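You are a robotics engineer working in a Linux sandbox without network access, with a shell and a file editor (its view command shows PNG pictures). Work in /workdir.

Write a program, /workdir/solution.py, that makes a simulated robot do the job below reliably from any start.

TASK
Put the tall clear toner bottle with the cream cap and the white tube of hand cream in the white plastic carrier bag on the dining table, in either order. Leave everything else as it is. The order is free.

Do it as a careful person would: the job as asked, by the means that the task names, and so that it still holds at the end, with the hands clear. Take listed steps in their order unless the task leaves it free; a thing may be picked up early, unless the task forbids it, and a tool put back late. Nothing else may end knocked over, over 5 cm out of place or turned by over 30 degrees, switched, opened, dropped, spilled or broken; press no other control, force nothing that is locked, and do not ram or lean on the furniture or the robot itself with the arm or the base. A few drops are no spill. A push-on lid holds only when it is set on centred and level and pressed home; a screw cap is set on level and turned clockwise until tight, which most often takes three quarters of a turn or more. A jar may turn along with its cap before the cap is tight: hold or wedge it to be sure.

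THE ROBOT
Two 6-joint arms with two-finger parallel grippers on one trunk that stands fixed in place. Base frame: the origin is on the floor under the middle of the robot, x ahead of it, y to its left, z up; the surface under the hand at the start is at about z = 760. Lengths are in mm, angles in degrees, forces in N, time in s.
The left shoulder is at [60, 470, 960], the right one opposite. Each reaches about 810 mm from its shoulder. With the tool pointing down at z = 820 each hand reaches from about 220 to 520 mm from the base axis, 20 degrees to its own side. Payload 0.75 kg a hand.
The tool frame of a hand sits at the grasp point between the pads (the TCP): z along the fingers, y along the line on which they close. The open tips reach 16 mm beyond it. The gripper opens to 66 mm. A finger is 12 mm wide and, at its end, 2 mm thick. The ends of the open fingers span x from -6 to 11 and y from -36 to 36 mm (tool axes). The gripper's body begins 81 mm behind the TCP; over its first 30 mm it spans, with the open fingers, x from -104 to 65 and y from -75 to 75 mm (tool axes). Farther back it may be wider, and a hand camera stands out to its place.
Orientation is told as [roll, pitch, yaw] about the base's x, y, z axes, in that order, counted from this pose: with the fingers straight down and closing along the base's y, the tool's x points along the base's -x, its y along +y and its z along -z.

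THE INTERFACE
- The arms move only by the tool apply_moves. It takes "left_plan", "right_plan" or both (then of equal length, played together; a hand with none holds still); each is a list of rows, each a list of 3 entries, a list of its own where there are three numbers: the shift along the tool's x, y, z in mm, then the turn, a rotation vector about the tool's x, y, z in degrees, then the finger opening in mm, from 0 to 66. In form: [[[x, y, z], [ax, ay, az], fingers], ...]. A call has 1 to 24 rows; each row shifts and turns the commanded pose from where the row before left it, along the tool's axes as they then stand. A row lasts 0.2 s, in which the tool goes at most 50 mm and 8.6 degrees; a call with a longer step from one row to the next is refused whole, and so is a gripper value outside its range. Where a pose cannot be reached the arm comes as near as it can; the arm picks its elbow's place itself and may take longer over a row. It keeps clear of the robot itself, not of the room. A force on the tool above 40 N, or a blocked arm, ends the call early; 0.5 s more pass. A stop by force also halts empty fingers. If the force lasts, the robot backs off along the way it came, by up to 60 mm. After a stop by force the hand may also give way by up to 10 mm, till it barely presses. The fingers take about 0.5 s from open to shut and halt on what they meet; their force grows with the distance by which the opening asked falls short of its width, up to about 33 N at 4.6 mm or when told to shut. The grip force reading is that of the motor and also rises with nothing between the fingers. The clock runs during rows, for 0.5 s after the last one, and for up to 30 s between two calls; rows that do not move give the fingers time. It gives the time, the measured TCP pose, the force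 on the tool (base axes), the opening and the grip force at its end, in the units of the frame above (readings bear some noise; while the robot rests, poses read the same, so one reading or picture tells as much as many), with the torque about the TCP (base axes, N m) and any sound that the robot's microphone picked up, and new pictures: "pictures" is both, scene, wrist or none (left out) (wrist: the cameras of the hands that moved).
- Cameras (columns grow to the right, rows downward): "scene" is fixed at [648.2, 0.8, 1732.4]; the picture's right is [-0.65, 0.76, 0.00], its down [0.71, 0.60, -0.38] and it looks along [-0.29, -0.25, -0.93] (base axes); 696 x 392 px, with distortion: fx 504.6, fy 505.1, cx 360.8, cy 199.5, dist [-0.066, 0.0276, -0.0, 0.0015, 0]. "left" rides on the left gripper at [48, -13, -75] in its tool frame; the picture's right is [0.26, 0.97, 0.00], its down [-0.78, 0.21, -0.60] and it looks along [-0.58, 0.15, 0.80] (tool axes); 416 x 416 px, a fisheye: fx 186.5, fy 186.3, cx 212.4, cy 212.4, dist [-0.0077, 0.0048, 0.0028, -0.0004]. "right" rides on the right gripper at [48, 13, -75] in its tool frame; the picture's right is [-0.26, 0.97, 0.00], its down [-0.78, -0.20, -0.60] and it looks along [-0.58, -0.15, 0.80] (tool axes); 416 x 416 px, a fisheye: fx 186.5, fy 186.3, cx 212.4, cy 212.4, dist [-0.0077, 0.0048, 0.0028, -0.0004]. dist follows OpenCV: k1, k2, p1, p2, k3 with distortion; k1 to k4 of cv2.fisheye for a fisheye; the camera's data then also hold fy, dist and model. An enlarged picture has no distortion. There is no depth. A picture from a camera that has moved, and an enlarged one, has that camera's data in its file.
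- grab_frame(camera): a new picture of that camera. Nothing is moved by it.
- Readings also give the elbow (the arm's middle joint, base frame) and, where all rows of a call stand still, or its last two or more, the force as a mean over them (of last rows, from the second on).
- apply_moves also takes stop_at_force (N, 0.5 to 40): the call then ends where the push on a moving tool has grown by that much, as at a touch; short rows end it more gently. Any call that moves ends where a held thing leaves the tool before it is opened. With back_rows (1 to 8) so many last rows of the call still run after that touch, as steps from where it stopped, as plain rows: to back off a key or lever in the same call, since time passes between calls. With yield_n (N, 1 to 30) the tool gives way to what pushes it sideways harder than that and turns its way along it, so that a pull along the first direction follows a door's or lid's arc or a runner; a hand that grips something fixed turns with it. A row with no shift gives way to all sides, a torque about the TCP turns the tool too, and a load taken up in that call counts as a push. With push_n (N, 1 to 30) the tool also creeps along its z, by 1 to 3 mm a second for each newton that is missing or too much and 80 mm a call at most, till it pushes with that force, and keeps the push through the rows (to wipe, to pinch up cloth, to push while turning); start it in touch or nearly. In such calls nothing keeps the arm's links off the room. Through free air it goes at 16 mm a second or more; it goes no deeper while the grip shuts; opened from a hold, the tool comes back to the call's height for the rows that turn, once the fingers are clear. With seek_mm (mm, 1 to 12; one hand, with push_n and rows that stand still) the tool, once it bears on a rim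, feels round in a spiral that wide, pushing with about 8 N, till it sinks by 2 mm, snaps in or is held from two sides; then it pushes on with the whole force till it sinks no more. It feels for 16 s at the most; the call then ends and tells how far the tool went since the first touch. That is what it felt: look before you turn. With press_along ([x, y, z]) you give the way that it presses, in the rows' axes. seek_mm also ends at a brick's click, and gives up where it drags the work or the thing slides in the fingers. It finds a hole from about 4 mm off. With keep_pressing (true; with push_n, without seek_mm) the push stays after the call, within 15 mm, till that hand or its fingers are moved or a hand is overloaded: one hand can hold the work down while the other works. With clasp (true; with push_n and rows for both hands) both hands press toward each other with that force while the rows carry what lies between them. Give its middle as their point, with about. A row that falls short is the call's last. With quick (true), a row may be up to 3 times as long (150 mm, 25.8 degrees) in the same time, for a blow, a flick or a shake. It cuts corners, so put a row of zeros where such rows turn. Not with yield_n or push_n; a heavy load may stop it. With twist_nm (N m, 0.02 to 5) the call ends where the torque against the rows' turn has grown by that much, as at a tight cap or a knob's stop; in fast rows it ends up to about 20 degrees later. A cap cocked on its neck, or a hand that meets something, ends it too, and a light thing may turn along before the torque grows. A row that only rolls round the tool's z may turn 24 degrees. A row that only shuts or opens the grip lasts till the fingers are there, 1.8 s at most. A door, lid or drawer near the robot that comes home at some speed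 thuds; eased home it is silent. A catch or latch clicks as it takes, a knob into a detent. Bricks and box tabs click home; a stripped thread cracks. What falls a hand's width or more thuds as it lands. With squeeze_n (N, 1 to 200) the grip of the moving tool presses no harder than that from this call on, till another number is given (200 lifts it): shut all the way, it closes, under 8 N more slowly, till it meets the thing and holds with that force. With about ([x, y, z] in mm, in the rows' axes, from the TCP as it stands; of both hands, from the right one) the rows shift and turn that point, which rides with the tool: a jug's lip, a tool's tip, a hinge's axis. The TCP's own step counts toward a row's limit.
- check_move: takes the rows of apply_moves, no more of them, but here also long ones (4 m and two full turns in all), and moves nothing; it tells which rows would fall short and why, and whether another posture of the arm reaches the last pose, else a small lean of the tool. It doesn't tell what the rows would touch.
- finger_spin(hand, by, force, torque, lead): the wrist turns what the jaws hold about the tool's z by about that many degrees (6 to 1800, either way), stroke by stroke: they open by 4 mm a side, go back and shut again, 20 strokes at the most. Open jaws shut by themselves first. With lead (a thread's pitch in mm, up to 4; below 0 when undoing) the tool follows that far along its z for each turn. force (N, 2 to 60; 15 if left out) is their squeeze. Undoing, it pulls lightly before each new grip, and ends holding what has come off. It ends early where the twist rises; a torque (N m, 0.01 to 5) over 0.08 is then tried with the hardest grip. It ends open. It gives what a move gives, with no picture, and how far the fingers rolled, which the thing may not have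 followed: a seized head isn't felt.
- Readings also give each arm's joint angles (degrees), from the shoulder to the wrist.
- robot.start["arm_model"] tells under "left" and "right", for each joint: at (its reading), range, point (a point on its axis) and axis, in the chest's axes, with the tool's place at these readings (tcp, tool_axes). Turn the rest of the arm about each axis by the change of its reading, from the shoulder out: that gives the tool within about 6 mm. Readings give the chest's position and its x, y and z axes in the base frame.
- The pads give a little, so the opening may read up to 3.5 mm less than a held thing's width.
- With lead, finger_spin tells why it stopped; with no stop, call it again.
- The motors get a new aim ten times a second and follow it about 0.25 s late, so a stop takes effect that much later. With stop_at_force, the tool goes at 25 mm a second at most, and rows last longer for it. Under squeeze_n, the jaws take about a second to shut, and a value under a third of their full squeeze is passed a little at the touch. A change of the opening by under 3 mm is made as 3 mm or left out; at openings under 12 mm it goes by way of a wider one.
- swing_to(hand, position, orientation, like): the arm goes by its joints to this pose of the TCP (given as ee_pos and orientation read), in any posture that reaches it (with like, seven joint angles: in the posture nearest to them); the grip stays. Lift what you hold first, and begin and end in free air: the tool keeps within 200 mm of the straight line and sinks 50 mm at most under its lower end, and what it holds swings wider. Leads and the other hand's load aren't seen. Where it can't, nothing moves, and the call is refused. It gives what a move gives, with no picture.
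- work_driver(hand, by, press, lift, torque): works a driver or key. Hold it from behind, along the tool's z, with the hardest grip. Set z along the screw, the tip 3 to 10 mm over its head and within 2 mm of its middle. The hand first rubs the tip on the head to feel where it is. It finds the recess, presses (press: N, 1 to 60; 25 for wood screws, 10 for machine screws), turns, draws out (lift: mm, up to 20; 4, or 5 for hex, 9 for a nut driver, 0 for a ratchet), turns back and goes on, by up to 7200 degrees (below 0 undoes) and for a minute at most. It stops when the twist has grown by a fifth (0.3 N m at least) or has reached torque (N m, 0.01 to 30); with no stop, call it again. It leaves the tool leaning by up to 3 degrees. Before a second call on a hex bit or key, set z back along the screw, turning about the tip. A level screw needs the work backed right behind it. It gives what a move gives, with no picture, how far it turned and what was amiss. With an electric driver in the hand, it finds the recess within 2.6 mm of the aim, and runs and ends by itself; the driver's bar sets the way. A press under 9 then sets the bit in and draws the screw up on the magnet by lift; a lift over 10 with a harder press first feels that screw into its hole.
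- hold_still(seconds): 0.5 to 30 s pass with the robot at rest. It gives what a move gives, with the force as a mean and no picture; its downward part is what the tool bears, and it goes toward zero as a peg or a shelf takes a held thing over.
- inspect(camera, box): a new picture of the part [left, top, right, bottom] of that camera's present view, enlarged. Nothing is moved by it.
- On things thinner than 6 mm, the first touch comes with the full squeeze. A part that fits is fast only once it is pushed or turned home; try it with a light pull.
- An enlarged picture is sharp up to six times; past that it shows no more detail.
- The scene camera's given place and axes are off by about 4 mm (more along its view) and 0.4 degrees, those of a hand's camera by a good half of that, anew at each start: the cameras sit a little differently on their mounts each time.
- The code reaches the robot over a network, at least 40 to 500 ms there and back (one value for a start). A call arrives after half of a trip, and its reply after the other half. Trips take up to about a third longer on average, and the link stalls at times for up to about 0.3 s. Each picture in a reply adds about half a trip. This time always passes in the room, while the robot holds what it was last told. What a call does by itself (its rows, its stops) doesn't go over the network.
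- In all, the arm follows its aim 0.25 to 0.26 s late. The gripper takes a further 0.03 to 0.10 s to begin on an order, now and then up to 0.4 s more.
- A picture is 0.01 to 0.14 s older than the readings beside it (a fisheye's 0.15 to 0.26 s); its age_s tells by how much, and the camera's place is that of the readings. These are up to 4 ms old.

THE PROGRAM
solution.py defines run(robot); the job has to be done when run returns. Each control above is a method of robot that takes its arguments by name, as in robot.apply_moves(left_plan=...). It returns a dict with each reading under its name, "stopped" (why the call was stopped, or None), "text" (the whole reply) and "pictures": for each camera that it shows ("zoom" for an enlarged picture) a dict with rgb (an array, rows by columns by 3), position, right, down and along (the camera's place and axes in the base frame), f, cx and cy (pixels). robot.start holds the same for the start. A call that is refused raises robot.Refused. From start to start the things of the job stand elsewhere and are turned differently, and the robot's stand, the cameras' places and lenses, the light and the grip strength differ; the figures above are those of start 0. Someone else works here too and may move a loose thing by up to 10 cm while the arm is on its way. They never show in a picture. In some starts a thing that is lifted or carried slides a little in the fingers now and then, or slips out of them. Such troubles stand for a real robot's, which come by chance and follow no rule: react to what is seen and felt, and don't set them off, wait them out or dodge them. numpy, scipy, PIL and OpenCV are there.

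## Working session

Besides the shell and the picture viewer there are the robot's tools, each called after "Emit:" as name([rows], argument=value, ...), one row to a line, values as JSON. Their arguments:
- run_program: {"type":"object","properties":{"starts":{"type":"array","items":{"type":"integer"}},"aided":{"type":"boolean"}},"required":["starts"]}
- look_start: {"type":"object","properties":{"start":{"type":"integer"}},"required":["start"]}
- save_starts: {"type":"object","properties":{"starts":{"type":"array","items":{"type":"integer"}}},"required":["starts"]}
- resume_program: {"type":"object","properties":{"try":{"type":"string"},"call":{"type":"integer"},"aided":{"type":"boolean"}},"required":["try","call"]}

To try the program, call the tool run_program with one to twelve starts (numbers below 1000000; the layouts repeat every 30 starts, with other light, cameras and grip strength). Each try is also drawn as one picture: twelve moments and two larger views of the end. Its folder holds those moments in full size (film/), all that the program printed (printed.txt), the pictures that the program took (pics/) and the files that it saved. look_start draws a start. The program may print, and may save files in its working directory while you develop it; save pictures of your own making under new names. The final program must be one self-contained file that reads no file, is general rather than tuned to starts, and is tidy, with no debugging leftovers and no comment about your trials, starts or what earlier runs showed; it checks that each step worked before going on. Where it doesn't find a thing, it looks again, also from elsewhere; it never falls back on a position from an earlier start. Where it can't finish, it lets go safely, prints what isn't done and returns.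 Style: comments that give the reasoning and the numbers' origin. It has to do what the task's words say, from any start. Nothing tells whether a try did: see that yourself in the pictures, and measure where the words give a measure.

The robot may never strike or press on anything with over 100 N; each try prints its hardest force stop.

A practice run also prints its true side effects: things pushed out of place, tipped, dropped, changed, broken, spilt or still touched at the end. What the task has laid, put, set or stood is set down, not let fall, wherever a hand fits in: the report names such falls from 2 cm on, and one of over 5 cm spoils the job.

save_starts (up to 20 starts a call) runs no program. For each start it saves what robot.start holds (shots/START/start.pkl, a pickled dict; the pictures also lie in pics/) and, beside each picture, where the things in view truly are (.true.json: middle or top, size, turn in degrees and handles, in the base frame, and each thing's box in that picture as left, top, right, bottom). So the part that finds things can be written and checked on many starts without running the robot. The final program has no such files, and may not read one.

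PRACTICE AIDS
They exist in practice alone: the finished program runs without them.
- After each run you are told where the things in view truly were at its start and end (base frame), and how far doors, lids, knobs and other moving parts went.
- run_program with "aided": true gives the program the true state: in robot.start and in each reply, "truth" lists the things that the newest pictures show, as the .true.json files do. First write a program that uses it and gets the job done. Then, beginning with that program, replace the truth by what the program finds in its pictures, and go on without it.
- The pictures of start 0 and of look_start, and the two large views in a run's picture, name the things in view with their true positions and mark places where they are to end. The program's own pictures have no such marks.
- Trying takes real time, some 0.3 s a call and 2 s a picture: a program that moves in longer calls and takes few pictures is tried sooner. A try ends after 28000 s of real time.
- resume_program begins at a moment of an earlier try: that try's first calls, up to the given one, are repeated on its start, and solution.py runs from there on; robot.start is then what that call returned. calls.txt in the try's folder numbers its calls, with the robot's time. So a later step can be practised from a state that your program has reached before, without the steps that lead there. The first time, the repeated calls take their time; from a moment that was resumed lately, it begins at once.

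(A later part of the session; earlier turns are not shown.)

```bash
cd /workdir; cat dev/p7_job.py
```

```text
# -------------------------------------------------------------------------------- the job

# Agreement that counts as seeing a thing.  Another thing's outline reaches about half of the
# full agreement and mere clutter a third; close to a given pose, clutter stays under a fifth.
SURE, FAIR, LIKELY, FAINT = 0.55, 0.4, 0.2, 0.12
# Merit (agreement plus up to 0.2 for colour) at which a search ends at once, and the least that
# counts: a fair outline of the right colour, or a better one whose colour is washed out.
CERTAIN, PLAUSIBLE = 0.85, 0.6
# Where the hands look for what the scene camera misses: the table before either shoulder.
LOOKOUTS = [("right", [560, -250, TABLE_Z]), ("right", [420, -50, TABLE_Z]), ("left", [420, 200, TABLE_Z])]
# Where the things' places aren't known yet, a hand stays above the taller of them.
OVER_ALL = TABLE_Z + BOTTLE.length


def best_above(least, results):
    """The pose of the best (score, pose) if its score is over least, or else None."""
    return max([(least, None), *results], key=first)[1]


class Job:
    """What is known about the table, and the steps that change it."""

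    def __init__(self, robot):
        self.robot = robot
        self.left, self.right = Arm(robot, "left"), Arm(robot, "right")
        self.scene = self.table = self.first_table = None
        self.places, self.last_seen = {}, {}
        self.to_do = list(THINGS)
        # The arm at work, the thing in its fingers, and that thing's pose in tool axes.
        self.arm = self.load = self.held = None
        # That pose and the opening as they were when the fingers shut.
        self.first_held = self.first_width = None
        # The poses, last first, by which that arm's hand gets out from among the things.
        self.way_out = []
        self.failed_grips, self.slips, self.detours = [], 0, 0

    def places_but(self, *shapes):
        return {other: pose for other, pose in self.places.items() if other not in shapes}

    def is_over_bag(self, point):
        return BAG.gaps(carry(inverse(self.places[BAG]), [point]) * [1, 1, 0])[0] < 0

    def is_in_bag(self, shape):
        laid = shape not in self.to_do
        if shape not in self.places:
            # What was slid under the rim and shows nowhere else is hidden by the film.
            return laid
        x, y, _ = carry(inverse(self.places[BAG]), middle(shape, self.places[shape]))
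        outside = max(MOUTH_X[0] - x, x - MOUTH_X[1], abs(y) - MOUTH_Y)
        # A laid thing may reach well under the rim.  Of things that fell, the tube can drop into
        # the mouth, but the bottle would only lie across it.
        return outside < 45 if laid else shape is TUBE and outside < 0

    # ----- finding things

    def find_bag(self, shape, view):
        def refined(guess, bonus=0.0):
            score, pose = fit(view, shape, guess, [12, 12, 0, 0, 0, 4], draws=3000)
            return score + bonus, pose

        # The bag's middle is at least 130 mm from its edge, and may be seen askew.
        table = Table(view)
        spots = table.cells[table.within(200, table.bare) & ~table.within(70, table.bare)]
        results = [refined(guess) for guess in candidates(view, shape, shape.standing(), spots, 4, 3)]
        if shape in self.last_seen:
            # A load changes the outline a little, which must not make the bag seem turned.
            results.append(refined(self.last_seen[shape], bonus=0.1))
        return best_above(FAIR, results)

    def guesses(self, shape, view):
        """The likeliest poses of a thing on the table: where it was, then upright, then fallen."""
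        table, origin = Table(view), self.last_seen.get(shape)
        mask = table.suspect
        for other, pose in self.places.items():
            gaps = other.gaps(carry(inverse(pose), table.cells.reshape(-1, 3))).reshape(mask.shape)
            mask = mask & (gaps > (0 if other is BAG else 25))
        if shape in self.to_do:
            if origin is not None and is_standing(origin):
                yield frame([*origin[:2, 3], TABLE_Z], Z, origin[:3, 0])
            yield from candidates(view, shape, shape.standing(), table.cells[mask], 2.5, 10)
        if origin is not None:
            # What has fallen lies where it was, or where the table has changed.
            away = np.linalg.norm((table.cells - origin[:3, 3])[..., :2], axis=2)
            mask = mask & (self.table.covered_since(self.first_table) | (away < 25))
        # Lying postures are 8 degrees apart, which takes more slack at the thing's ends.
        yield from candidates(view, shape, shape.lying(), table.cells[mask], 4, 5)

    def find_on_table(self, shape, view):
        results = []
        for guess in self.guesses(shape, view):
            close, yaw = view.enlarged(shape, guess, 35), spin(shape, guess, 10)
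            score, pose = fit(close, shape, guess, [6, 6, 0, 0, 0, yaw], draws=3000)
            if view is not self.scene:
                # A hand's tilt is misread by some degrees; allowing for that flatters clutter too.
                score = fit(close, shape, pose, [6, 6, 6, 2.5, 2.5, yaw], draws=3000)[0] - 0.25
            if not is_standing(pose) and shape not in self.last_seen:
                # With the whole table to choose from, some long edge always fits a lying thing.
                score -= 0.2
            results.append((score + close.colour_merit(shape, pose), pose))
            if is_standing(pose) and results[-1][0] > CERTAIN:
                break
        return best_above(PLAUSIBLE, results)

    def find_on_bag(self, shape, view):
        if view is not self.scene or BAG not in self.places:
            return None
        bag = self.places[BAG]
        close = view.enlarged(BAG, bag, 10).creams()
        spots = self.table.cells.reshape(-1, 3)
        spots = spots[BAG.gaps(carry(inverse(bag), spots)) < 0]
        fits = [fit(close, shape, guess, [6, 6, 4, 0, 0, 8], draws=2000)
                for guess in candidates(close, shape, shape.lying(), spots, 3, 4)]
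        return best_above(PLAUSIBLE, [(score + close.colour_merit(shape, pose), pose) for score, pose in fits
                                      if clearance(middle(shape, pose)[None], self.places_but(BAG)) > 0])

    def search(self, view):
        """Look in a view for the things that are still missing, first where they should be."""
        laid = [shape for shape in THINGS if shape not in self.to_do]
        for find, shapes in ((self.find_bag, [BAG]), (self.find_on_table, self.to_do),
                             (self.find_on_bag, laid), (self.find_on_table, laid),
                             (self.find_on_bag, self.to_do)):
            for shape in shapes:
                pose = None if shape in self.places else find(shape, view)
                if pose is not None:
                    self.places[shape] = pose

    def survey(self):
        """Get the arms out of the way, find everything afresh, and judge what is left to do."""
        for arm in (self.left, self.right):
            self.park(arm)
        self.scene = View(self.robot, "scene", 0.7)
        self.table = Table(self.scene)
        self.first_table = self.first_table or self.table
        self.last_seen.update(self.places)
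        self.places = {}
        self.search(self.scene)
        for side, spot in LOOKOUTS:
            if any(shape not in self.places for shape in (BAG, *self.to_do)):
                arm = getattr(self, side)
                self.travel(arm, viewpoint(arm, np.array(spot), (10, 20, 30, 40)), floor=OVER_ALL)
                self.search(arm.look(arm.pose))
                self.park(arm)
        if BAG not in self.places:
            raise Interrupted("the bag is not to be seen")
        self.to_do = [shape for shape in THINGS if not self.is_in_bag(shape)]

    # ----- keeping an eye on them

    def confirm_place(self, shape):
        """Whether the scene camera sees a thing where it was; the arm may be hiding it."""
        known = self.places[shape]
        close = self.scene.enlarged(shape, known, 110)
        # The soft bag matches less well, and a load in it shifts its outline by up to 25 mm.
        least, leeway = (FAIR, 25) if shape is BAG else (SURE, 10)
        stayed = fit(close, shape, known, [3, 3, 0, 0, 0, spin(shape, known, 2)], draws=500)[0]
        # Someone may have moved it by up to 100 mm.
        score, pose = fit(close, shape, known, [45, 45, 0, 0, 0, spin(shape, known, 15)])
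        if score > max(least, stayed + 0.1) and distance(pose, known) > leeway:
            self.places[shape] = pose
            raise Interrupted(f"the {shape.name} has been moved")
        return stayed > least

    def sight(self, arm, shape, pose, error, least):
        """(agreement, pose) from the hand's camera for a thing within about error mm of pose."""
        picture = arm.look(arm.pose)
        if shape is not BAG and self.is_over_bag(middle(shape, pose)):
            picture = picture.creams()
        score, seen = fit(picture, shape, pose, [error, error, error / 3, 2.5, 2.5, spin(shape, pose, 4)])
        if score < least:
            raise Interrupted(f"the {arm.side} hand does not see the {shape.name} where it was")
        return score, seen

    def calibrate_on(self, arm, shape, error):
        """Check with both cameras that a thing is in its place, and learn the arm's errors from it."""
        known = self.places[shape]
        score, seen = self.sight(arm, shape, known, error, FAINT if self.confirm_place(shape) else LIKELY)
        in_tool = inverse(arm.pose) @ seen
        arm.calibrate(shape, seen, known)
        return score, arm.pose @ in_tool

    def take_bearings(self, arm, shape, tilts):
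        """Calibrate an arm from above, where its errors can't yet knock anything over."""
        self.travel(arm, viewpoint(arm, middle(shape, self.places[shape]), tilts))
        self.calibrate_on(arm, shape, 20)

    def check_grip(self):
        """Measure how the thing sits in the fingers now, and whether it still does."""
        shape, width, picture = self.load, self.arm.width, self.arm.look(np.eye(4))
        if shape is BOTTLE:
            model, picture, guesses = HELD_BOTTLE, picture.creams(grain=4), [self.held]
        else:
            # A tube may have turned flat between the pads.
            model, guesses = shape, [self.held, frame(self.held[:3, 3], self.held[:3, 2], X)]
        before, results = grip_height(self.held), []
        for guess, slid in product(guesses, np.arange(0, max(1, shape.length - before), 20)):
            score, held = fit(picture, model, guess @ shift(0, 0, -slid),
                              [8, 1.5, 6, 1 if shape.is_round else 8, 8, 1.5], pivot=np.zeros(3), draws=3000)
            results.append((score - 0.03 * bool(slid) - shape.misfit(grip_height(held), width) / 100, held))
        score, held = max(results, key=first)
        slid = grip_height(held) - before
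        # The pads give by 3.5 mm, so fingers that read shut may still have the tube's crimp.
        by_crimp = shape is TUBE and score > FAIR and grip_height(held) < shape.length + 8
        if width < 3 and not by_crimp:
            self.load = None
            raise Interrupted(f"the {shape.name} is not in the fingers")
        # Things slide down in the fingers, never up; a match that says so by far is a false one.
        if (score > FAINT and slid > -12) or shape.misfit(before, width) > 3:
            self.held = held @ shift(0, 0, min(0, slid))

    def has_slipped(self):
        """Whether the load has moved by twice what the measurement is good for: 5 mm, 6 degrees."""
        slid = grip_height(self.held) - grip_height(self.first_held)
        swung = np.degrees(np.arccos(min(1, self.held[:3, 2] @ self.first_held[:3, 2])))
        # The fingers also close in on a tube that merely turns, so only the bottle's width tells.
        closed = self.first_width - self.arm.width if self.load.is_round else 0
        # What keeps slipping a little is taken as it is in the end, and not gripped for ever.
        return max(slid / 10, swung / 12, closed / 2) > max(1, self.slips / 2)

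    # ----- moving

    def travel(self, arm, goal, **options):
        """Move an empty hand, at close to a row's 50 mm; a load goes at 30 mm a row."""
        for _ in range(3):
            if arm.follow(route(arm, goal, [], self.places, **options), 42):
                return
        raise Interrupted(f"the {arm.side} arm keeps falling short")

    def carry_to(self, goal):
        """Take the load to goal(), which is asked anew whenever the grip has been measured."""
        for _ in range(6):
            load = [carry(self.held, self.load.skin())]
            arrived = self.arm.follow(route(self.arm, goal(), load, self.places), 30)
            self.check_grip()
            if arrived:
                return
        raise Interrupted(f"the {self.arm.side} arm does not get there with the {self.load.name}")

    def park(self, arm):
        """Beside its own shoulder an arm hides nothing from the scene camera."""
        goal = arm.facing(arm.shoulder + [240, 90 * np.sign(arm.shoulder[1]), 140], 0)
        if distance(arm.pose, goal) > 60:
            self.travel(arm, goal, floor=OVER_ALL)

    def withdraw(self):
        while self.way_out:
            self.arm.reach(self.way_out.pop(), tolerance=10, tries=2)

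    def approach(self, arm, shape, grip):
        """Bring the open fingers round a thing, steering by the hand's camera; gives its pose."""
        if arm is self.right and not arm.sightings:
            self.take_bearings(arm, BAG, (10, 20, 30, 40))
        known = self.places[shape]
        self.take_bearings(arm, shape, (50, 40, 30, 20, 10) if is_standing(known) else (10, 20, 30, 40))
        for other in self.places_but(shape, BAG).keys() & self.to_do:
            self.confirm_place(other)
        self.travel(arm, backed(known @ grip, BACK_OFF))
        score, seen = self.calibrate_on(arm, shape, 10)
        for back in (BACK_OFF - 20, 45, 0):
            # The hand's camera tells best where the thing is, the scene camera how it is turned.
            pose = shift(carry(seen, grip[:3, 3]) - carry(known, grip[:3, 3])) @ known
            if distance(pose, known) > 30:
                raise Interrupted(f"the {shape.name} has been moved")
            self.way_out = [backed(pose @ grip, BACK_OFF)]
            arm.reach(backed(pose @ grip, back))
            if back:
                # The view changes little from step to step, so half the agreement means it is gone.
                score, seen = self.sight(arm, shape, pose, 6, max(FAINT, score / 2))
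        return pose

    def pick(self, arm, shape, grip):
        self.arm = arm
        self.failed_grips.append(self.places[shape] @ grip)
        if arm.opening < FULL_OPENING:
            arm.set_fingers(FULL_OPENING)
        pose = self.approach(arm, shape, grip)
        arm.set_fingers(0, squeeze_n=SQUEEZE)
        # Wherever they are gripped, both things are over 20 mm thick.
        if arm.width < 15:
            self.let_go(FULL_OPENING, self.way_out)
            raise Interrupted(f"the fingers have missed the {shape.name}")
        self.failed_grips.pop()
        self.load, self.first_width = shape, arm.width
        self.held = self.first_held = centred(inverse(arm.pose) @ pose)
        self.last_seen[shape] = self.places.pop(shape)
        self.way_out = [raised(pose @ grip, 40)]
        self.withdraw()
        self.check_grip()
        self.insist_on_grip()

    def insist_on_grip(self):
        """A thing that has slipped is gripped anew; but over the bag, into it is the shorter way."""
        if self.has_slipped() and not self.is_over_bag(self.arm.pose[:3, 3]):
            self.slips += 1
            raise Interrupted(f"the {self.load.name} has slipped in the fingers")

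    def let_go(self, opening, way_out):
        self.load, self.way_out = None, way_out
        self.arm.set_fingers(opening)
        self.withdraw()

    def free_spot(self, arm, shape, held, near, reluctance):
        """A spot, or None, where this arm can stand a thing and the right hand can get both.

        Going reluctance mm farther from near counts as much as one unit of awkwardness.
        """
        others = self.places_but(shape)
        # 70 mm of bare table keep it from the table's edge and leave room for the open fingers.
        spots = self.table.free(70)
        best = np.inf, None
        for way, spot in sorted(zip(np.linalg.norm(spots - near, axis=1) / reluctance, spots), key=first):
            if way > best[0]:
                break
            cost, tool = best_stand(arm, held, spot, others)
            if cost + way < best[0] and clearance(carry(tool @ held, shape.skin()), others) > 60:
                cost += laying_cost(self.right, shape, tool @ held, others)
                if shape is TUBE and BOTTLE in self.to_do and BOTTLE in others:
                    then = {BAG: others[BAG], TUBE: tool @ held}
                    cost += min(4, laying_cost(self.right, BOTTLE, others[BOTTLE], then))
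                best = min(best, (cost + way, spot), key=first)
        return best[1]

    def stand(self, spot):
        self.carry_to(lambda: raised(best_stand(self.arm, self.held, spot, self.places)[1], 60))
        self.set_down(spot)

    def set_down(self, spot):
        """Stand the held thing on a spot just below it, feeling for the table."""
        arm = self.arm
        tool = tool_for(self.held, spot, Z, arm.pose[:3, 2])
        for height in (55, 20):
            if height < (arm.pose @ self.held)[2, 3] - TABLE_Z or height == 20:
                # Should it hang lower than it seems, it merely meets the table sooner.
                with suppress(Interrupted):
                    arm.reach(raised(tool, height), step=10, tolerance=6, tries=3)
        self.lower_and_let_go()

    def lay_down(self, tool):
        self.carry_to(lambda: raised(tool, 50))
        self.lower_and_let_go()

    def lower_and_let_go(self):
        arm, shape = self.arm, self.load
        # A stop by force on the way down is a touch as well.
        with suppress(Interrupted):
            arm.touch_down(carry(arm.pose @ self.held, shape.skin())[:, 2].min() - TABLE_Z)
        self.places[shape] = arm.pose @ self.held
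        self.let_go(FULL_OPENING, [backed(arm.pose, by) for by in (BACK_OFF, 45)])

    def plan_laying(self):
        self.insist_on_grip()
        return laying_poses(self.arm, self.load, self.held, self.places[BAG])

    def lay_in_bag(self):
        arm, shape = self.arm, self.load
        self.carry_to(lambda: self.plan_laying()[0])
        self.confirm_place(BAG)
        *stations, last = self.plan_laying()
        for pose in stations:
            arm.reach(pose, tolerance=5, tries=3)
            self.way_out.append(pose)
        # The foot is under the rim now; the next survey judges whether it has stayed there.
        self.to_do.remove(shape)
        # If it comes to rest on film or on the other thing before it is flat, it is set down too.
        with suppress(Interrupted):
            arm.reach(last, tolerance=5, tries=2)
        # A rising arm first draws in by 6 mm, and its lower tip would drag the bag along.
        outward = unit((arm.pose[:3, 3] - arm.shoulder) * [1, 1, 0])
        # The fingers open by only 7 mm a side, so as not to push the other thing or the film.
        self.let_go(min(self.first_width + 14, FULL_OPENING),
                    [backed(arm.pose, 110), backed(arm.pose, 50), shift(7 * outward + 22 * Z) @ arm.pose])

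    # ----- deciding

    def grip_on(self, arm, shape, grips):
        pose = self.places[shape]
        best = best_grip(arm, shape, pose, self.places_but(shape), grips, self.failed_grips)
        if best[1] is None and not is_standing(pose):
            # To get what has fallen on or against the bag, the hand may brush the film.
            best = best_grip(arm, shape, pose, self.places_but(shape, BAG), grips, self.failed_grips)
        return best

    def holds_on(self, shape, grips):
        """(arm, grip) for each arm that has one of these grips on a thing, the better first."""
        options = [(*self.grip_on(arm, shape, grips), arm) for arm in (self.left, self.right)]
        return [(arm, grip) for _, grip, arm in sorted(options, key=first) if grip is not None]

    def bag_it(self, shape):
        grip = self.grip_on(self.right, shape, proper_grips(shape, self.places[shape], LAYING_ANGLE))[1]
        if grip is not None:
            self.pick(self.right, shape, grip)
            self.lay_in_bag()
        return grip is not None

    def move_along(self, shape):
        """Stand a thing where the right hand can get it, and where it is not in the way."""
        pose = self.places[shape]
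        for arm, grip in self.holds_on(shape, proper_grips(shape, pose)):
            spot = self.free_spot(arm, shape, inverse(grip), pose[:3, 3], 500)
            if spot is not None:
                self.pick(arm, shape, grip)
                self.stand(spot)
                return True
        return False

    def turn_round(self, shape):
        """Pinch a fallen thing any way at all, and lay it where the right hand can get it."""
        pose, others = self.places[shape], self.places_but(shape)
        centre = np.append(middle(shape, pose)[:2], TABLE_Z)
        if is_standing(pose):
            return False
        for arm, grip in self.holds_on(shape, shape.pinches):
            best = np.inf, None
            for spot, yaw in product(self.table.free(70), range(-180, 180, 20)):
                laid = shift(spot) @ turn(Z, yaw) @ shift(-centre) @ pose
                # A pinch holds poorly, so each half turn and each 150 mm cost a unit.
                cost = abs(yaw) / 180 + np.linalg.norm(spot - centre) / 150
                cost += handling_cost(arm, laid @ grip, others)
                if cost < best[0] and clearance(carry(laid, shape.skin()), others) > 40:
                    best = min(best, (cost + laying_cost(self.right, shape, laid, others), laid), key=first)
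            if best[1] is not None:
                self.pick(arm, shape, grip)
                self.lay_down(best[1] @ grip)
                return True
        return False

    def step(self):
        """Take the next thing to the bag, or else make that possible."""
        shapes = [shape for shape in self.to_do if shape in self.places]
        if not shapes:
            raise Interrupted(f"the {self.to_do[0].name} is not to be seen")
        if self.bag_it(shapes[0]) or self.move_along(shapes[0]) or self.turn_round(shapes[0]):
            return
        # The other thing may be in the way.  If moving it aside twice is no help, it goes first.
        self.detours += 1
        if not any(self.detours > 2 and self.bag_it(other) or self.move_along(other) for other in shapes[1:]):
            raise Interrupted(f"no hand has a clear grip on the {shapes[0].name}")

    def recover(self):
        """After an interruption, get the hand out and stand what it holds on the table."""
        self.withdraw()
        if not self.load:
            return
        self.check_grip()
        pose, origin = self.arm.pose @ self.held, self.last_seen[self.load]
        below = np.append(pose[:2, 3], TABLE_Z)
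        if np.linalg.norm((pose - origin)[:2, 3]) < 30 and is_standing(pose) == is_standing(origin):
            # It is still over its own place, and goes back there.
            return self.set_down(below) if is_standing(pose) else self.lower_and_let_go()
        # Its hold is doubtful, so the way is kept short.
        spot = self.free_spot(self.arm, self.load, self.held, below, 60)
        return self.lower_and_let_go() if spot is None else self.stand(spot)

    def finish(self):
        """Set down whatever is still held, and get both hands clear."""
        with suppress(Interrupted):
            self.withdraw()
        with suppress(Interrupted):
            if self.load:
                self.lower_and_let_go()
        for arm in (self.left, self.right):
            with suppress(Interrupted):
                self.park(arm)


def run(robot):
    job = Job(robot)
    # Five rounds do at the worst when all goes well; the rest are for mishaps.
    for _ in range(20):
        try:
            job.recover()
            job.survey()
            if not job.to_do:
                break
            job.step()
        except Interrupted as reason:
            print(f"Looking again, because {reason}.")
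    job.finish()
    for shape in THINGS:
        print(f"The {shape.name} is {'NOT ' if shape in job.to_do else ''}in the bag.")
```

```bash
cd /workdir; cat dev/p1_geometry.py dev/p2_shapes.py dev/p3_see.py
```

```text
"""Put the toner bottle and the tube of hand cream into the carrier bag.

The bag lies slumped on the table, and its mouth is shorter than either thing.  Each thing is
therefore gripped from the side, slid foot first under the rim and laid flat on the bag's floor.
Only the right hand reaches the bag; what it cannot grip is first moved along the table.

Lengths are in mm and angles in degrees; a pose is a 4 x 4 matrix in the base frame.
"""
from contextlib import suppress
from itertools import product

import cv2
import numpy as np
from scipy.ndimage import distance_transform_edt
from scipy.optimize import least_squares
from scipy.spatial import cKDTree
from scipy.spatial.transform import Rotation

TABLE_Z = 760.0
X, Y, Z = np.eye(3)


# ---------------------------------------------------------------------------------- poses

def shift(*offset):
    pose = np.eye(4)
    pose[:3, 3] = np.hstack(offset)
    return pose


def turn(axis, degrees):
    pose = np.eye(4)
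    pose[:3, :3] = cv2.Rodrigues(unit(axis) * np.radians(degrees))[0]
    return pose


def unit(vector):
    return np.asarray(vector, float) / np.linalg.norm(vector)


def inverse(pose):
    return np.linalg.inv(pose)


def carry(pose, points):
    return np.asarray(points) @ pose[:3, :3].T + pose[:3, 3]


def heading(vector):
    return np.degrees(np.arctan2(vector[1], vector[0]))


def first(entry):
    return entry[0]


def turn_between(a, b):
    """Rotation vector in degrees that takes pose a to pose b, in the axes of a."""
    return Rotation.from_matrix(a[:3, :3].T @ b[:3, :3]).as_rotvec(degrees=True)


def distance(a, b):
    return np.linalg.norm(a[:3, 3] - b[:3, 3])


def blend(a, b, share):
    """The pose that share of the way from a to b, on a straight line and turning evenly."""
    pose = a.copy()
    pose[:3, :3] = a[:3, :3] @ cv2.Rodrigues(np.radians(turn_between(a, b)) * share)[0]
    pose[:3, 3] += share * (b[:3, 3] - a[:3, 3])
    return pose


def line(a, b, step):
    """The poses after a up to b, at most step mm and step / 4 degrees (8 at most) apart."""
    # A row may shift by 50 mm and turn by 8.6 degrees.
    angle = np.linalg.norm(turn_between(a, b))
    count = int(max(distance(a, b) / step, angle / min(step / 4, 8))) + 1
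    return [blend(a, b, (i + 1) / count) for i in range(count)]


def backed(pose, by):
    return pose @ shift(0, 0, -by)


def raised(pose, by):
    return shift(0, 0, by) @ pose


def frame(origin, z_axis, x_hint):
    """The pose with this z axis whose x axis comes nearest to x_hint."""
    z_axis = unit(z_axis)
    y_axis = unit(np.cross(z_axis, x_hint))
    pose = shift(origin)
    pose[:3, :3] = np.column_stack([np.cross(y_axis, z_axis), y_axis, z_axis])
    return pose


# --------------------------------------------------------------------------------- shapes

class Shape:
    """A thing as oval sections (height, half width along x, along y) over its foot's middle."""

    def __init__(self, name, sections, rests=(), grips=(), pinches=(), insets=(), seam=None):
        self.name, self.rests, self.grips, self.seam = name, rests, grips, seam
        self.pinches = list(product(range(45, 136, 15), pinches))
        self.sections = np.array(sections, float)
        self.length = self.sections[-1, 0]
        self.middle = Z * self.length / 2
        self.is_round = np.allclose(self.sections[:, 1], self.sections[:, 2])
        heights = np.union1d(self.sections[:, 0], np.arange(0, self.length, 8))
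        self.parts = [(self.rings(heights, 36), 1.0)]
        # A cap or a liquid shows an outline of its own, even in front of the clear body.
        self.parts += [(self.rings(np.linspace(low, high, 4), 36), share) for low, high, share in insets]

    def half_widths(self, heights):
        return [np.interp(heights, self.sections[:, 0], self.sections[:, i]) for i in (1, 2)]

    def rings(self, heights, count):
        """Points of the surface: one ring of count points for each height."""
        heights = np.asarray(heights, float)
        a, b = self.half_widths(heights)
        angles = np.linspace(0, 2 * np.pi, count, endpoint=False)
        return np.dstack([np.outer(a, np.cos(angles)), np.outer(b, np.sin(angles)),
                          np.outer(heights, np.ones(count))])

    def skin(self):
        return self.rings(np.linspace(0, self.length, 9), 8).reshape(-1, 3)

    def gaps(self, points):
        """How far points, given in the thing's own axes, are outside it."""
        along = np.clip(points[:, 2], 0, self.length)
        beside = np.hypot(points[:, 0], points[:, 1]) - self.half_widths(along)[0]
        beyond = np.abs(points[:, 2] - along)
        return np.where(beyond > 0, np.hypot(np.maximum(beside, 0), beyond), beside)

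    def misfit(self, height, opening):
        """By how much the fingers' opening disagrees with a grip at about that height."""
        wide, narrow = self.half_widths(height + np.array([-10, 0, 10]))
        # Pads and thing give by up to 6 mm.
        return max(0, opening - 2 * wide.max(), 2 * narrow.min() - 6 - opening)

    def contour(self, picture, pose, count):
        lines = [outline(picture, rings, pose, int(count * share)) for rings, share in self.parts]
        if self.seam:
            # The groove round a cap shows where it is seen within 60 degrees of square on.
            ring, normals = loop(picture, self.rings([self.seam], count // 2)[0], pose)
            shows = ring[:, :2] @ unit(carry(inverse(pose), picture.eye) - Z * self.seam)[:2] > ring[0, 0] / 2
            lines.append((ring[shows], normals[shows]))
        return [np.concatenate(column) for column in zip(*lines)]

    def standing(self):
        """The ways it can stand at the origin, close enough for one of them to match."""
        return [turn(Z, yaw) for yaw in ([0] if self.is_round else range(0, 180, 15))]

    def lying(self):
        """The ways it can lie with its middle over the origin."""
        return [turn(Z, yaw) @ frame([-self.length / 2, 0, foot], [self.length, 0, top - foot], across)
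                for foot, top, across in self.rests for yaw in range(0, 360, 8)]


class Outline:
    """A slumped thing as its widest loop: radius and height for every 10 degrees round it."""

    is_round = False

    def __init__(self, name, top, radii, heights):
        self.name, self.top, self.radii = name, top, radii
        angles = np.radians(np.arange(0, 360, 5))
        radii, heights = (np.interp(angles, angles[::2], values, period=2 * np.pi)
                          for values in (radii, heights))
        self.rim = np.column_stack([radii * np.cos(angles), radii * np.sin(angles), heights])
        self.middle = Z * heights.mean()

    def skin(self):
        return self.rim

    def gaps(self, points):
        radii = np.interp(heading(points.T), range(0, 360, 10), self.radii, period=360)
        return np.maximum(np.hypot(points[:, 0], points[:, 1]) - radii, points[:, 2] - self.top)

    def contour(self, picture, pose, count):
        return loop(picture, self.rim, pose)

    def standing(self):
        return [turn(Z, yaw) for yaw in range(0, 360, 6)]


# The sections are the things' sizes, as measured in enlarged pictures.
# rests: how high the ends of its axis are when it lies, and where its x axis then points;
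#   the tube lies on a tapering face or on its edge.
# grips: the angle between fingers and axis, and the height over the foot, best first.  A level
#   grip near the middle holds best; steeper ones go higher, so that the hand clears the top.
# pinches: heights at which it can be lifted lying, at any angle, though not carried to the bag.
# insets: the heights between which a part shows by itself, and its weight beside the outline.
BOTTLE = Shape("toner bottle",
               [(0, 22, 22), (3, 24, 24), (146, 24, 24), (160, 18.5, 18.5), (174, 11.5, 11.5),
                (179, 14, 14), (201, 14, 14)],
               rests=[(24, 24, Y)], grips=[(75, 100), (60, 105), (45, 122), (30, 138)],
               pinches=[70, 100], insets=[(179, 201, 0.3)])
# Between the fingers its foot is out of view, but the yellowish liquid's level shows any slide.
HELD_BOTTLE = Shape(BOTTLE.name, BOTTLE.sections, insets=[(179, 201, 0.3), (46, 76, 0.5)])
TUBE = Shape("hand cream tube",
             [(0, 19, 19), (20, 19.5, 19.5), (24, 20, 20), (45, 21, 19), (65, 23.5, 16),
              (90, 26.5, 11), (115, 29.5, 5.5), (132, 31, 1), (140, 31, 1)],
             rests=[(23, 3, Y), (19, 31, Z)], grips=[(70, 58), (60, 58), (45, 62), (30, 75)],
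             pinches=[14, 40], seam=21)
# The slumped bag's outline round its middle, likewise measured; its film stands 82 mm high.
BAG = Outline("carrier bag", 82,
              [175, 172, 169, 177, 187, 186, 172, 161, 155, 151, 151, 154, 160, 169, 172, 165, 177, 174,
               171, 185, 179, 177, 175, 165, 155, 137, 132, 131, 137, 144, 153, 152, 159, 168, 168, 174],
              [83, 79, 79, 81, 78, 65, 54, 49, 45, 42, 42, 45, 52, 64, 76, 81, 70, 50,
               46, 57, 60, 56, 56, 59, 65, 74, 74, 72, 68, 64, 60, 72, 79, 83, 86, 85])


# The bottle goes first: a tube in the mouth would pull the rim down and lie in its way.
THINGS = (BOTTLE, TUBE)
# Near the gripper's most, in N; both things are capped and take it without harm.
SQUEEZE = 30


def is_standing(pose):
    return pose[2, 2] > 0.7


def spin(shape, pose, degrees):
    """So many degrees of doubt about a thing's heading, unless its heading doesn't show."""
    return 0 if shape.is_round and is_standing(pose) else degrees


def centred(held):
    """A thing's pose in tool axes once the closing fingers have drawn it into their middle."""
    return frame(held[:3, 3] * [1, 0, 1], held[:3, 2] * [1, 0, 1], held[:3, 0])


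def grip_height(held):
    """How far over its foot a thing is gripped, given its pose in tool axes."""
    return -held[:3, 3] @ held[:3, 2]


def middle(shape, pose):
    return carry(pose, shape.middle)


# ------------------------------------------------------------------------------- pictures

# Mixes of brightness, redness and yellowness.  The table cloth is half as yellow as it is red,
# so CREAM is blind to it as it is to the bag and its creases, and shows the yellowish things.
ALL_SHADES, CREAM = np.diag([1, 1.5, 1.5]), np.array([[0], [-0.5], [1]])


class Picture:
    """A picture with its camera's model and the directions of its edges.

    grain is the blur, in pixels, that evens out its noise; correction moves the camera from
    where the readings put it to where it is believed to be.
    """

    def __init__(self, data, grain, correction=np.eye(4), weights=ALL_SHADES):
        self.data, self.rgb, self.correction = data, data["rgb"], correction
        self.eye = carry(correction, data["position"])
        self.axes = np.array([data["right"], data["down"], data["along"]]) @ correction[:3, :3].T
        self.size = np.array(self.rgb.shape[1::-1])
        # Logarithms make an edge in the shade count as much as one in the light.
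        red, green, blue = np.log(blur(self.rgb.astype(np.float32), grain) + 8).transpose(2, 0, 1)
        self.shades = np.dstack([(red + green + blue) / 3, red - green, green - blue])
        dy, dx = np.gradient(self.shades @ np.float32(weights), axis=(0, 1))
        power = (dx**2 + dy**2).sum(2)
        # Doubled angles, so that dark-to-light and light-to-dark agree.  The length goes to 1
        # for all edges well over the grain, so the clear bottle's faint ones count in full.
        self.edges = ((dx + 1j * dy)**2).sum(2) / (power + 6 * np.median(power) + 1e-6)
        if data.get("model") == "fisheye":
            # The round picture ends 1.12 rad off its axis, and that rim is no thing's edge.
            rows, columns = np.indices(power.shape)
            self.edges[np.hypot(columns - data["cx"], rows - data["cy"]) > 1.09 * data["f"]] = 0
        self.blurred = {}

    def creams(self, grain=2.5):
        """The same view with only the edges of yellowish things; colour is grainier than light."""
        return Picture(self.data, grain, self.correction, CREAM)

    def colour_merit(self, shape, pose):
        """Up to 0.2 for being more cream-coloured along a thing's axis than round about."""
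        cream = (self.shades @ CREAM)[..., 0]
        axis = carry(pose, np.linspace(0.1, 0.9, 40)[:, None] * Z * shape.length)
        # Both things stand out by 0.04 or more unless glare washes them out.
        return 5 * np.clip(self.sample(cream - np.median(cream), self.project(axis)).mean(), 0, 0.04)

    def project(self, points):
        x, y, z = np.moveaxis((np.asarray(points) - self.eye) @ self.axes.T, -1, 0)
        data = self.data
        k = data.get("dist", np.zeros(5))
        if data.get("model") == "fisheye":
            radius = np.hypot(x, y) + 1e-9
            angle = np.arctan2(radius, z)
            scale = angle * np.polyval([*k[::-1], 1], angle**2) / radius
            x, y = x * scale, y * scale
        else:
            x, y = x / z, y / z
            r2 = x * x + y * y
            scale = 1 + r2 * (k[0] + r2 * (k[1] + r2 * k[4]))
            x, y = (x * scale + 2 * k[2] * x * y + k[3] * (r2 + 2 * x * x),
                    y * scale + 2 * k[3] * x * y + k[2] * (r2 + 2 * y * y))
        return np.stack([data["f"] * x + data["cx"], data.get("fy", data["f"]) * y + data["cy"]], -1)

    def pixels_per_mm(self, point):
        return self.data["f"] / np.linalg.norm(point - self.eye)

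    def sample(self, image, pixels):
        """The image's values at these pixels; zero outside it."""
        index = np.rint(pixels).astype(int)
        inside = np.all((index >= 0) & (index < self.size), -1)
        index[~inside] = 0
        return image[index[..., 1], index[..., 0]] * inside

    def edges_within(self, pixels):
        key = round(pixels * 2) / 2
        if key not in self.blurred:
            self.blurred[key] = blur(self.edges.real, key) + 1j * blur(self.edges.imag, key)
        return self.blurred[key]


class View(Picture):
    """A camera's whole picture, of which parts can be enlarged as long as the camera stays."""

    def __init__(self, robot, camera, grain, correction=np.eye(4)):
        super().__init__(robot.grab_frame(camera=camera)["pictures"][camera], grain, correction)
        self.robot, self.camera = robot, camera

    def enlarged(self, shape, pose, margin):
        """A close view of a thing with margin mm round it."""
        pixels = self.project(carry(pose, shape.skin()))
        margin *= self.pixels_per_mm(pose[:3, 3])
        low = np.clip(pixels.min(0) - margin, 0, self.size - 20)
        high = np.clip(pixels.max(0) + margin, low + 20, self.size)
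        reply = self.robot.inspect(camera=self.camera, box=[int(v) for v in (*low, *high)])
        return Picture(reply["pictures"]["zoom"], 1.5, self.correction)


def blur(image, sigma):
    return cv2.GaussianBlur(np.ascontiguousarray(image), (0, 0), max(sigma, 0.1))


def outline(picture, rings, pose, count):
    """Points of the rings that lie on their outline in the picture, and its doubled normals."""
    pixels = picture.project(carry(pose, rings))
    low, span = pixels.min((0, 1)), np.ptp(pixels, axis=(0, 1))
    pixels = ((pixels - low) * 240 / span.max() + 2).astype(np.float32)
    canvas = np.zeros((245, 245), np.uint8)
    for i in range(len(pixels) - 1):
        hull = cv2.convexHull(pixels[i:i + 2].reshape(-1, 2))
        cv2.fillConvexPoly(canvas, np.rint(hull).astype(np.int32), 1)
    border = max(cv2.findContours(canvas, cv2.RETR_EXTERNAL, cv2.CHAIN_APPROX_NONE)[0], key=len)[:, 0]
    picks = np.linspace(0, len(border), count, endpoint=False).astype(int)
    tangents = (border[(picks + 5) % len(border)] - border[picks - 5]) @ [1, 1j]
    nearest = cKDTree(pixels.reshape(-1, 2)).query(border[picks])[1]
    return rings.reshape(-1, 3)[nearest], -np.exp(2j * np.angle(tangents))


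def loop(picture, points, pose):
    """The points of a closed line, and its doubled normals in the picture."""
    pixels = picture.project(carry(pose, points)) @ [1, 1j]
    return points, -np.exp(2j * np.angle(np.roll(pixels, -1) - np.roll(pixels, 1)))


def agreement(picture, contour, poses, slack):
    """For each pose, how well the picture's edges run along the contour: from -1 to 1."""
    points, normals = contour
    placed = points @ poses[:, :3, :3].transpose(0, 2, 1) + poses[:, None, :3, 3]
    edges = picture.sample(picture.edges_within(slack), picture.project(placed))
    return (edges * normals.conj()).real.mean(1)


def fit(picture, shape, guess, spread, pivot=None, draws=20000):
    """The best (agreement, pose) near a guess that is off by about spread: 3 shifts, 3 turns."""
    random = np.random.default_rng(0)
    spread = np.array(spread, float)
    pivot = middle(shape, guess) if pivot is None else pivot
    scale = picture.pixels_per_mm(middle(shape, guess))

    def nudged(steps):
        moves = np.tile(np.eye(4), (len(steps), 1, 1))
        moves[:, :3, :3] = Rotation.from_rotvec(steps[:, 3:], degrees=True).as_matrix()
        moves[:, :3, 3] = steps[:, :3] + pivot - moves[:, :3, :3] @ pivot
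        return moves @ guess

    def rate(steps, contour, slack):
        # The small penalty only settles what the picture leaves open.
        penalty = 0.004 * ((steps / np.maximum(spread, 1e-6))**2).sum(1)
        return agreement(picture, contour, nudged(steps), slack * scale) - penalty

    steps = random.normal(size=(draws, 6)) * spread
    steps = steps[np.argsort(-rate(steps, shape.contour(picture, guess, 50), 2.5))[:200]]
    stride = np.minimum(spread, [3, 3, 3, 2, 2, 3])
    results = []
    # The six best that differ are each homed in on, with ever less slack (mm) on the edges.
    while len(steps) and len(results) < 6:
        step = steps[:1]
        steps = steps[np.abs(steps - step).max(1) > 8]
        for size, slack in ((1.5, 2), (1, 1.5), (1, 1), (0.6, 1), (0.4, 0.6), (0.25, 0.6)):
            contour = shape.contour(picture, nudged(step)[0], 100)
            for _ in range(2):
                tries = step + random.normal(size=(200, 6)) * stride * size
                step = tries[np.argsort(-rate(tries, contour, slack))[:10]].mean(0, keepdims=True)
        results.append((rate(step, contour, slack)[0], nudged(step)[0]))
    return max(results, key=first)


class Table:
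    """A map of the bare table top within the arms' reach, from one picture."""

    CELL = 5.0

    def __init__(self, picture):
        x, y = np.meshgrid(np.arange(150, 850, self.CELL), np.arange(-750, 750, self.CELL))
        self.cells = np.dstack([x, y, np.full_like(x, TABLE_Z)])
        # Greys fill over a quarter of a picture and give its colour cast; the cloth is 0.37 redder.
        redness = picture.shades[..., 1] - np.percentile(picture.shades[..., 1], 25)
        redness = blur(picture.sample(redness, picture.project(self.cells)), 1.5)
        self.bare = redness > 0.2
        # Either thing hides the cloth, is not blue, and stands within 700 mm of a shoulder.
        self.suspect = (self.within(15, ~self.bare) & self.within(90, self.bare)
                        & ~self.within(30, redness < -0.2) & (np.hypot(x - 60, np.abs(y) - 470) < 700))

    def within(self, mm, mask):
        return (distance_transform_edt(~mask) * self.CELL <= mm) & mask.any()

    def covered_since(self, earlier):
        """A mask of the table near cells that were well bare in an earlier map and are not now."""
        return self.within(60, ~self.bare & ~earlier.within(10, ~earlier.bare))

    def free(self, mm):
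        """Spots, 40 mm apart, that have nothing but bare table within so many mm."""
        spots = self.cells[distance_transform_edt(np.pad(self.bare, 1))[1:-1, 1:-1] * self.CELL >= mm]
        return spots[np.all(spots[:, :2] % 40 == 0, axis=1)]


def candidates(picture, shape, postures, spots, slack, count):
    """The likeliest poses of a thing in one of these postures at one of these spots."""
    found = []
    # Within a tile of 120 mm the thing is seen from much the same side.
    tiles = np.unique(spots[:, :2] // 120, axis=0, return_inverse=True)[1].ravel()
    for tile in np.unique(tiles):
        here = spots[tiles == tile]
        pixels = slack * picture.pixels_per_mm(here[0])
        for posture in postures:
            poses = np.tile(posture, (len(here), 1, 1))
            poses[:, :3, 3] += here
            contour = shape.contour(picture, shift(here.mean(0)) @ posture, 40)
            scores = agreement(picture, contour, poses, pixels)
            found.append((scores.max(), poses[scores.argmax()]))
    best = []
    for _, pose in sorted(found, key=lambda entry: -entry[0]):
        if len(best) < count and all(distance(pose, other) > 30 for other in best):
            best.append(pose)
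    return best
```

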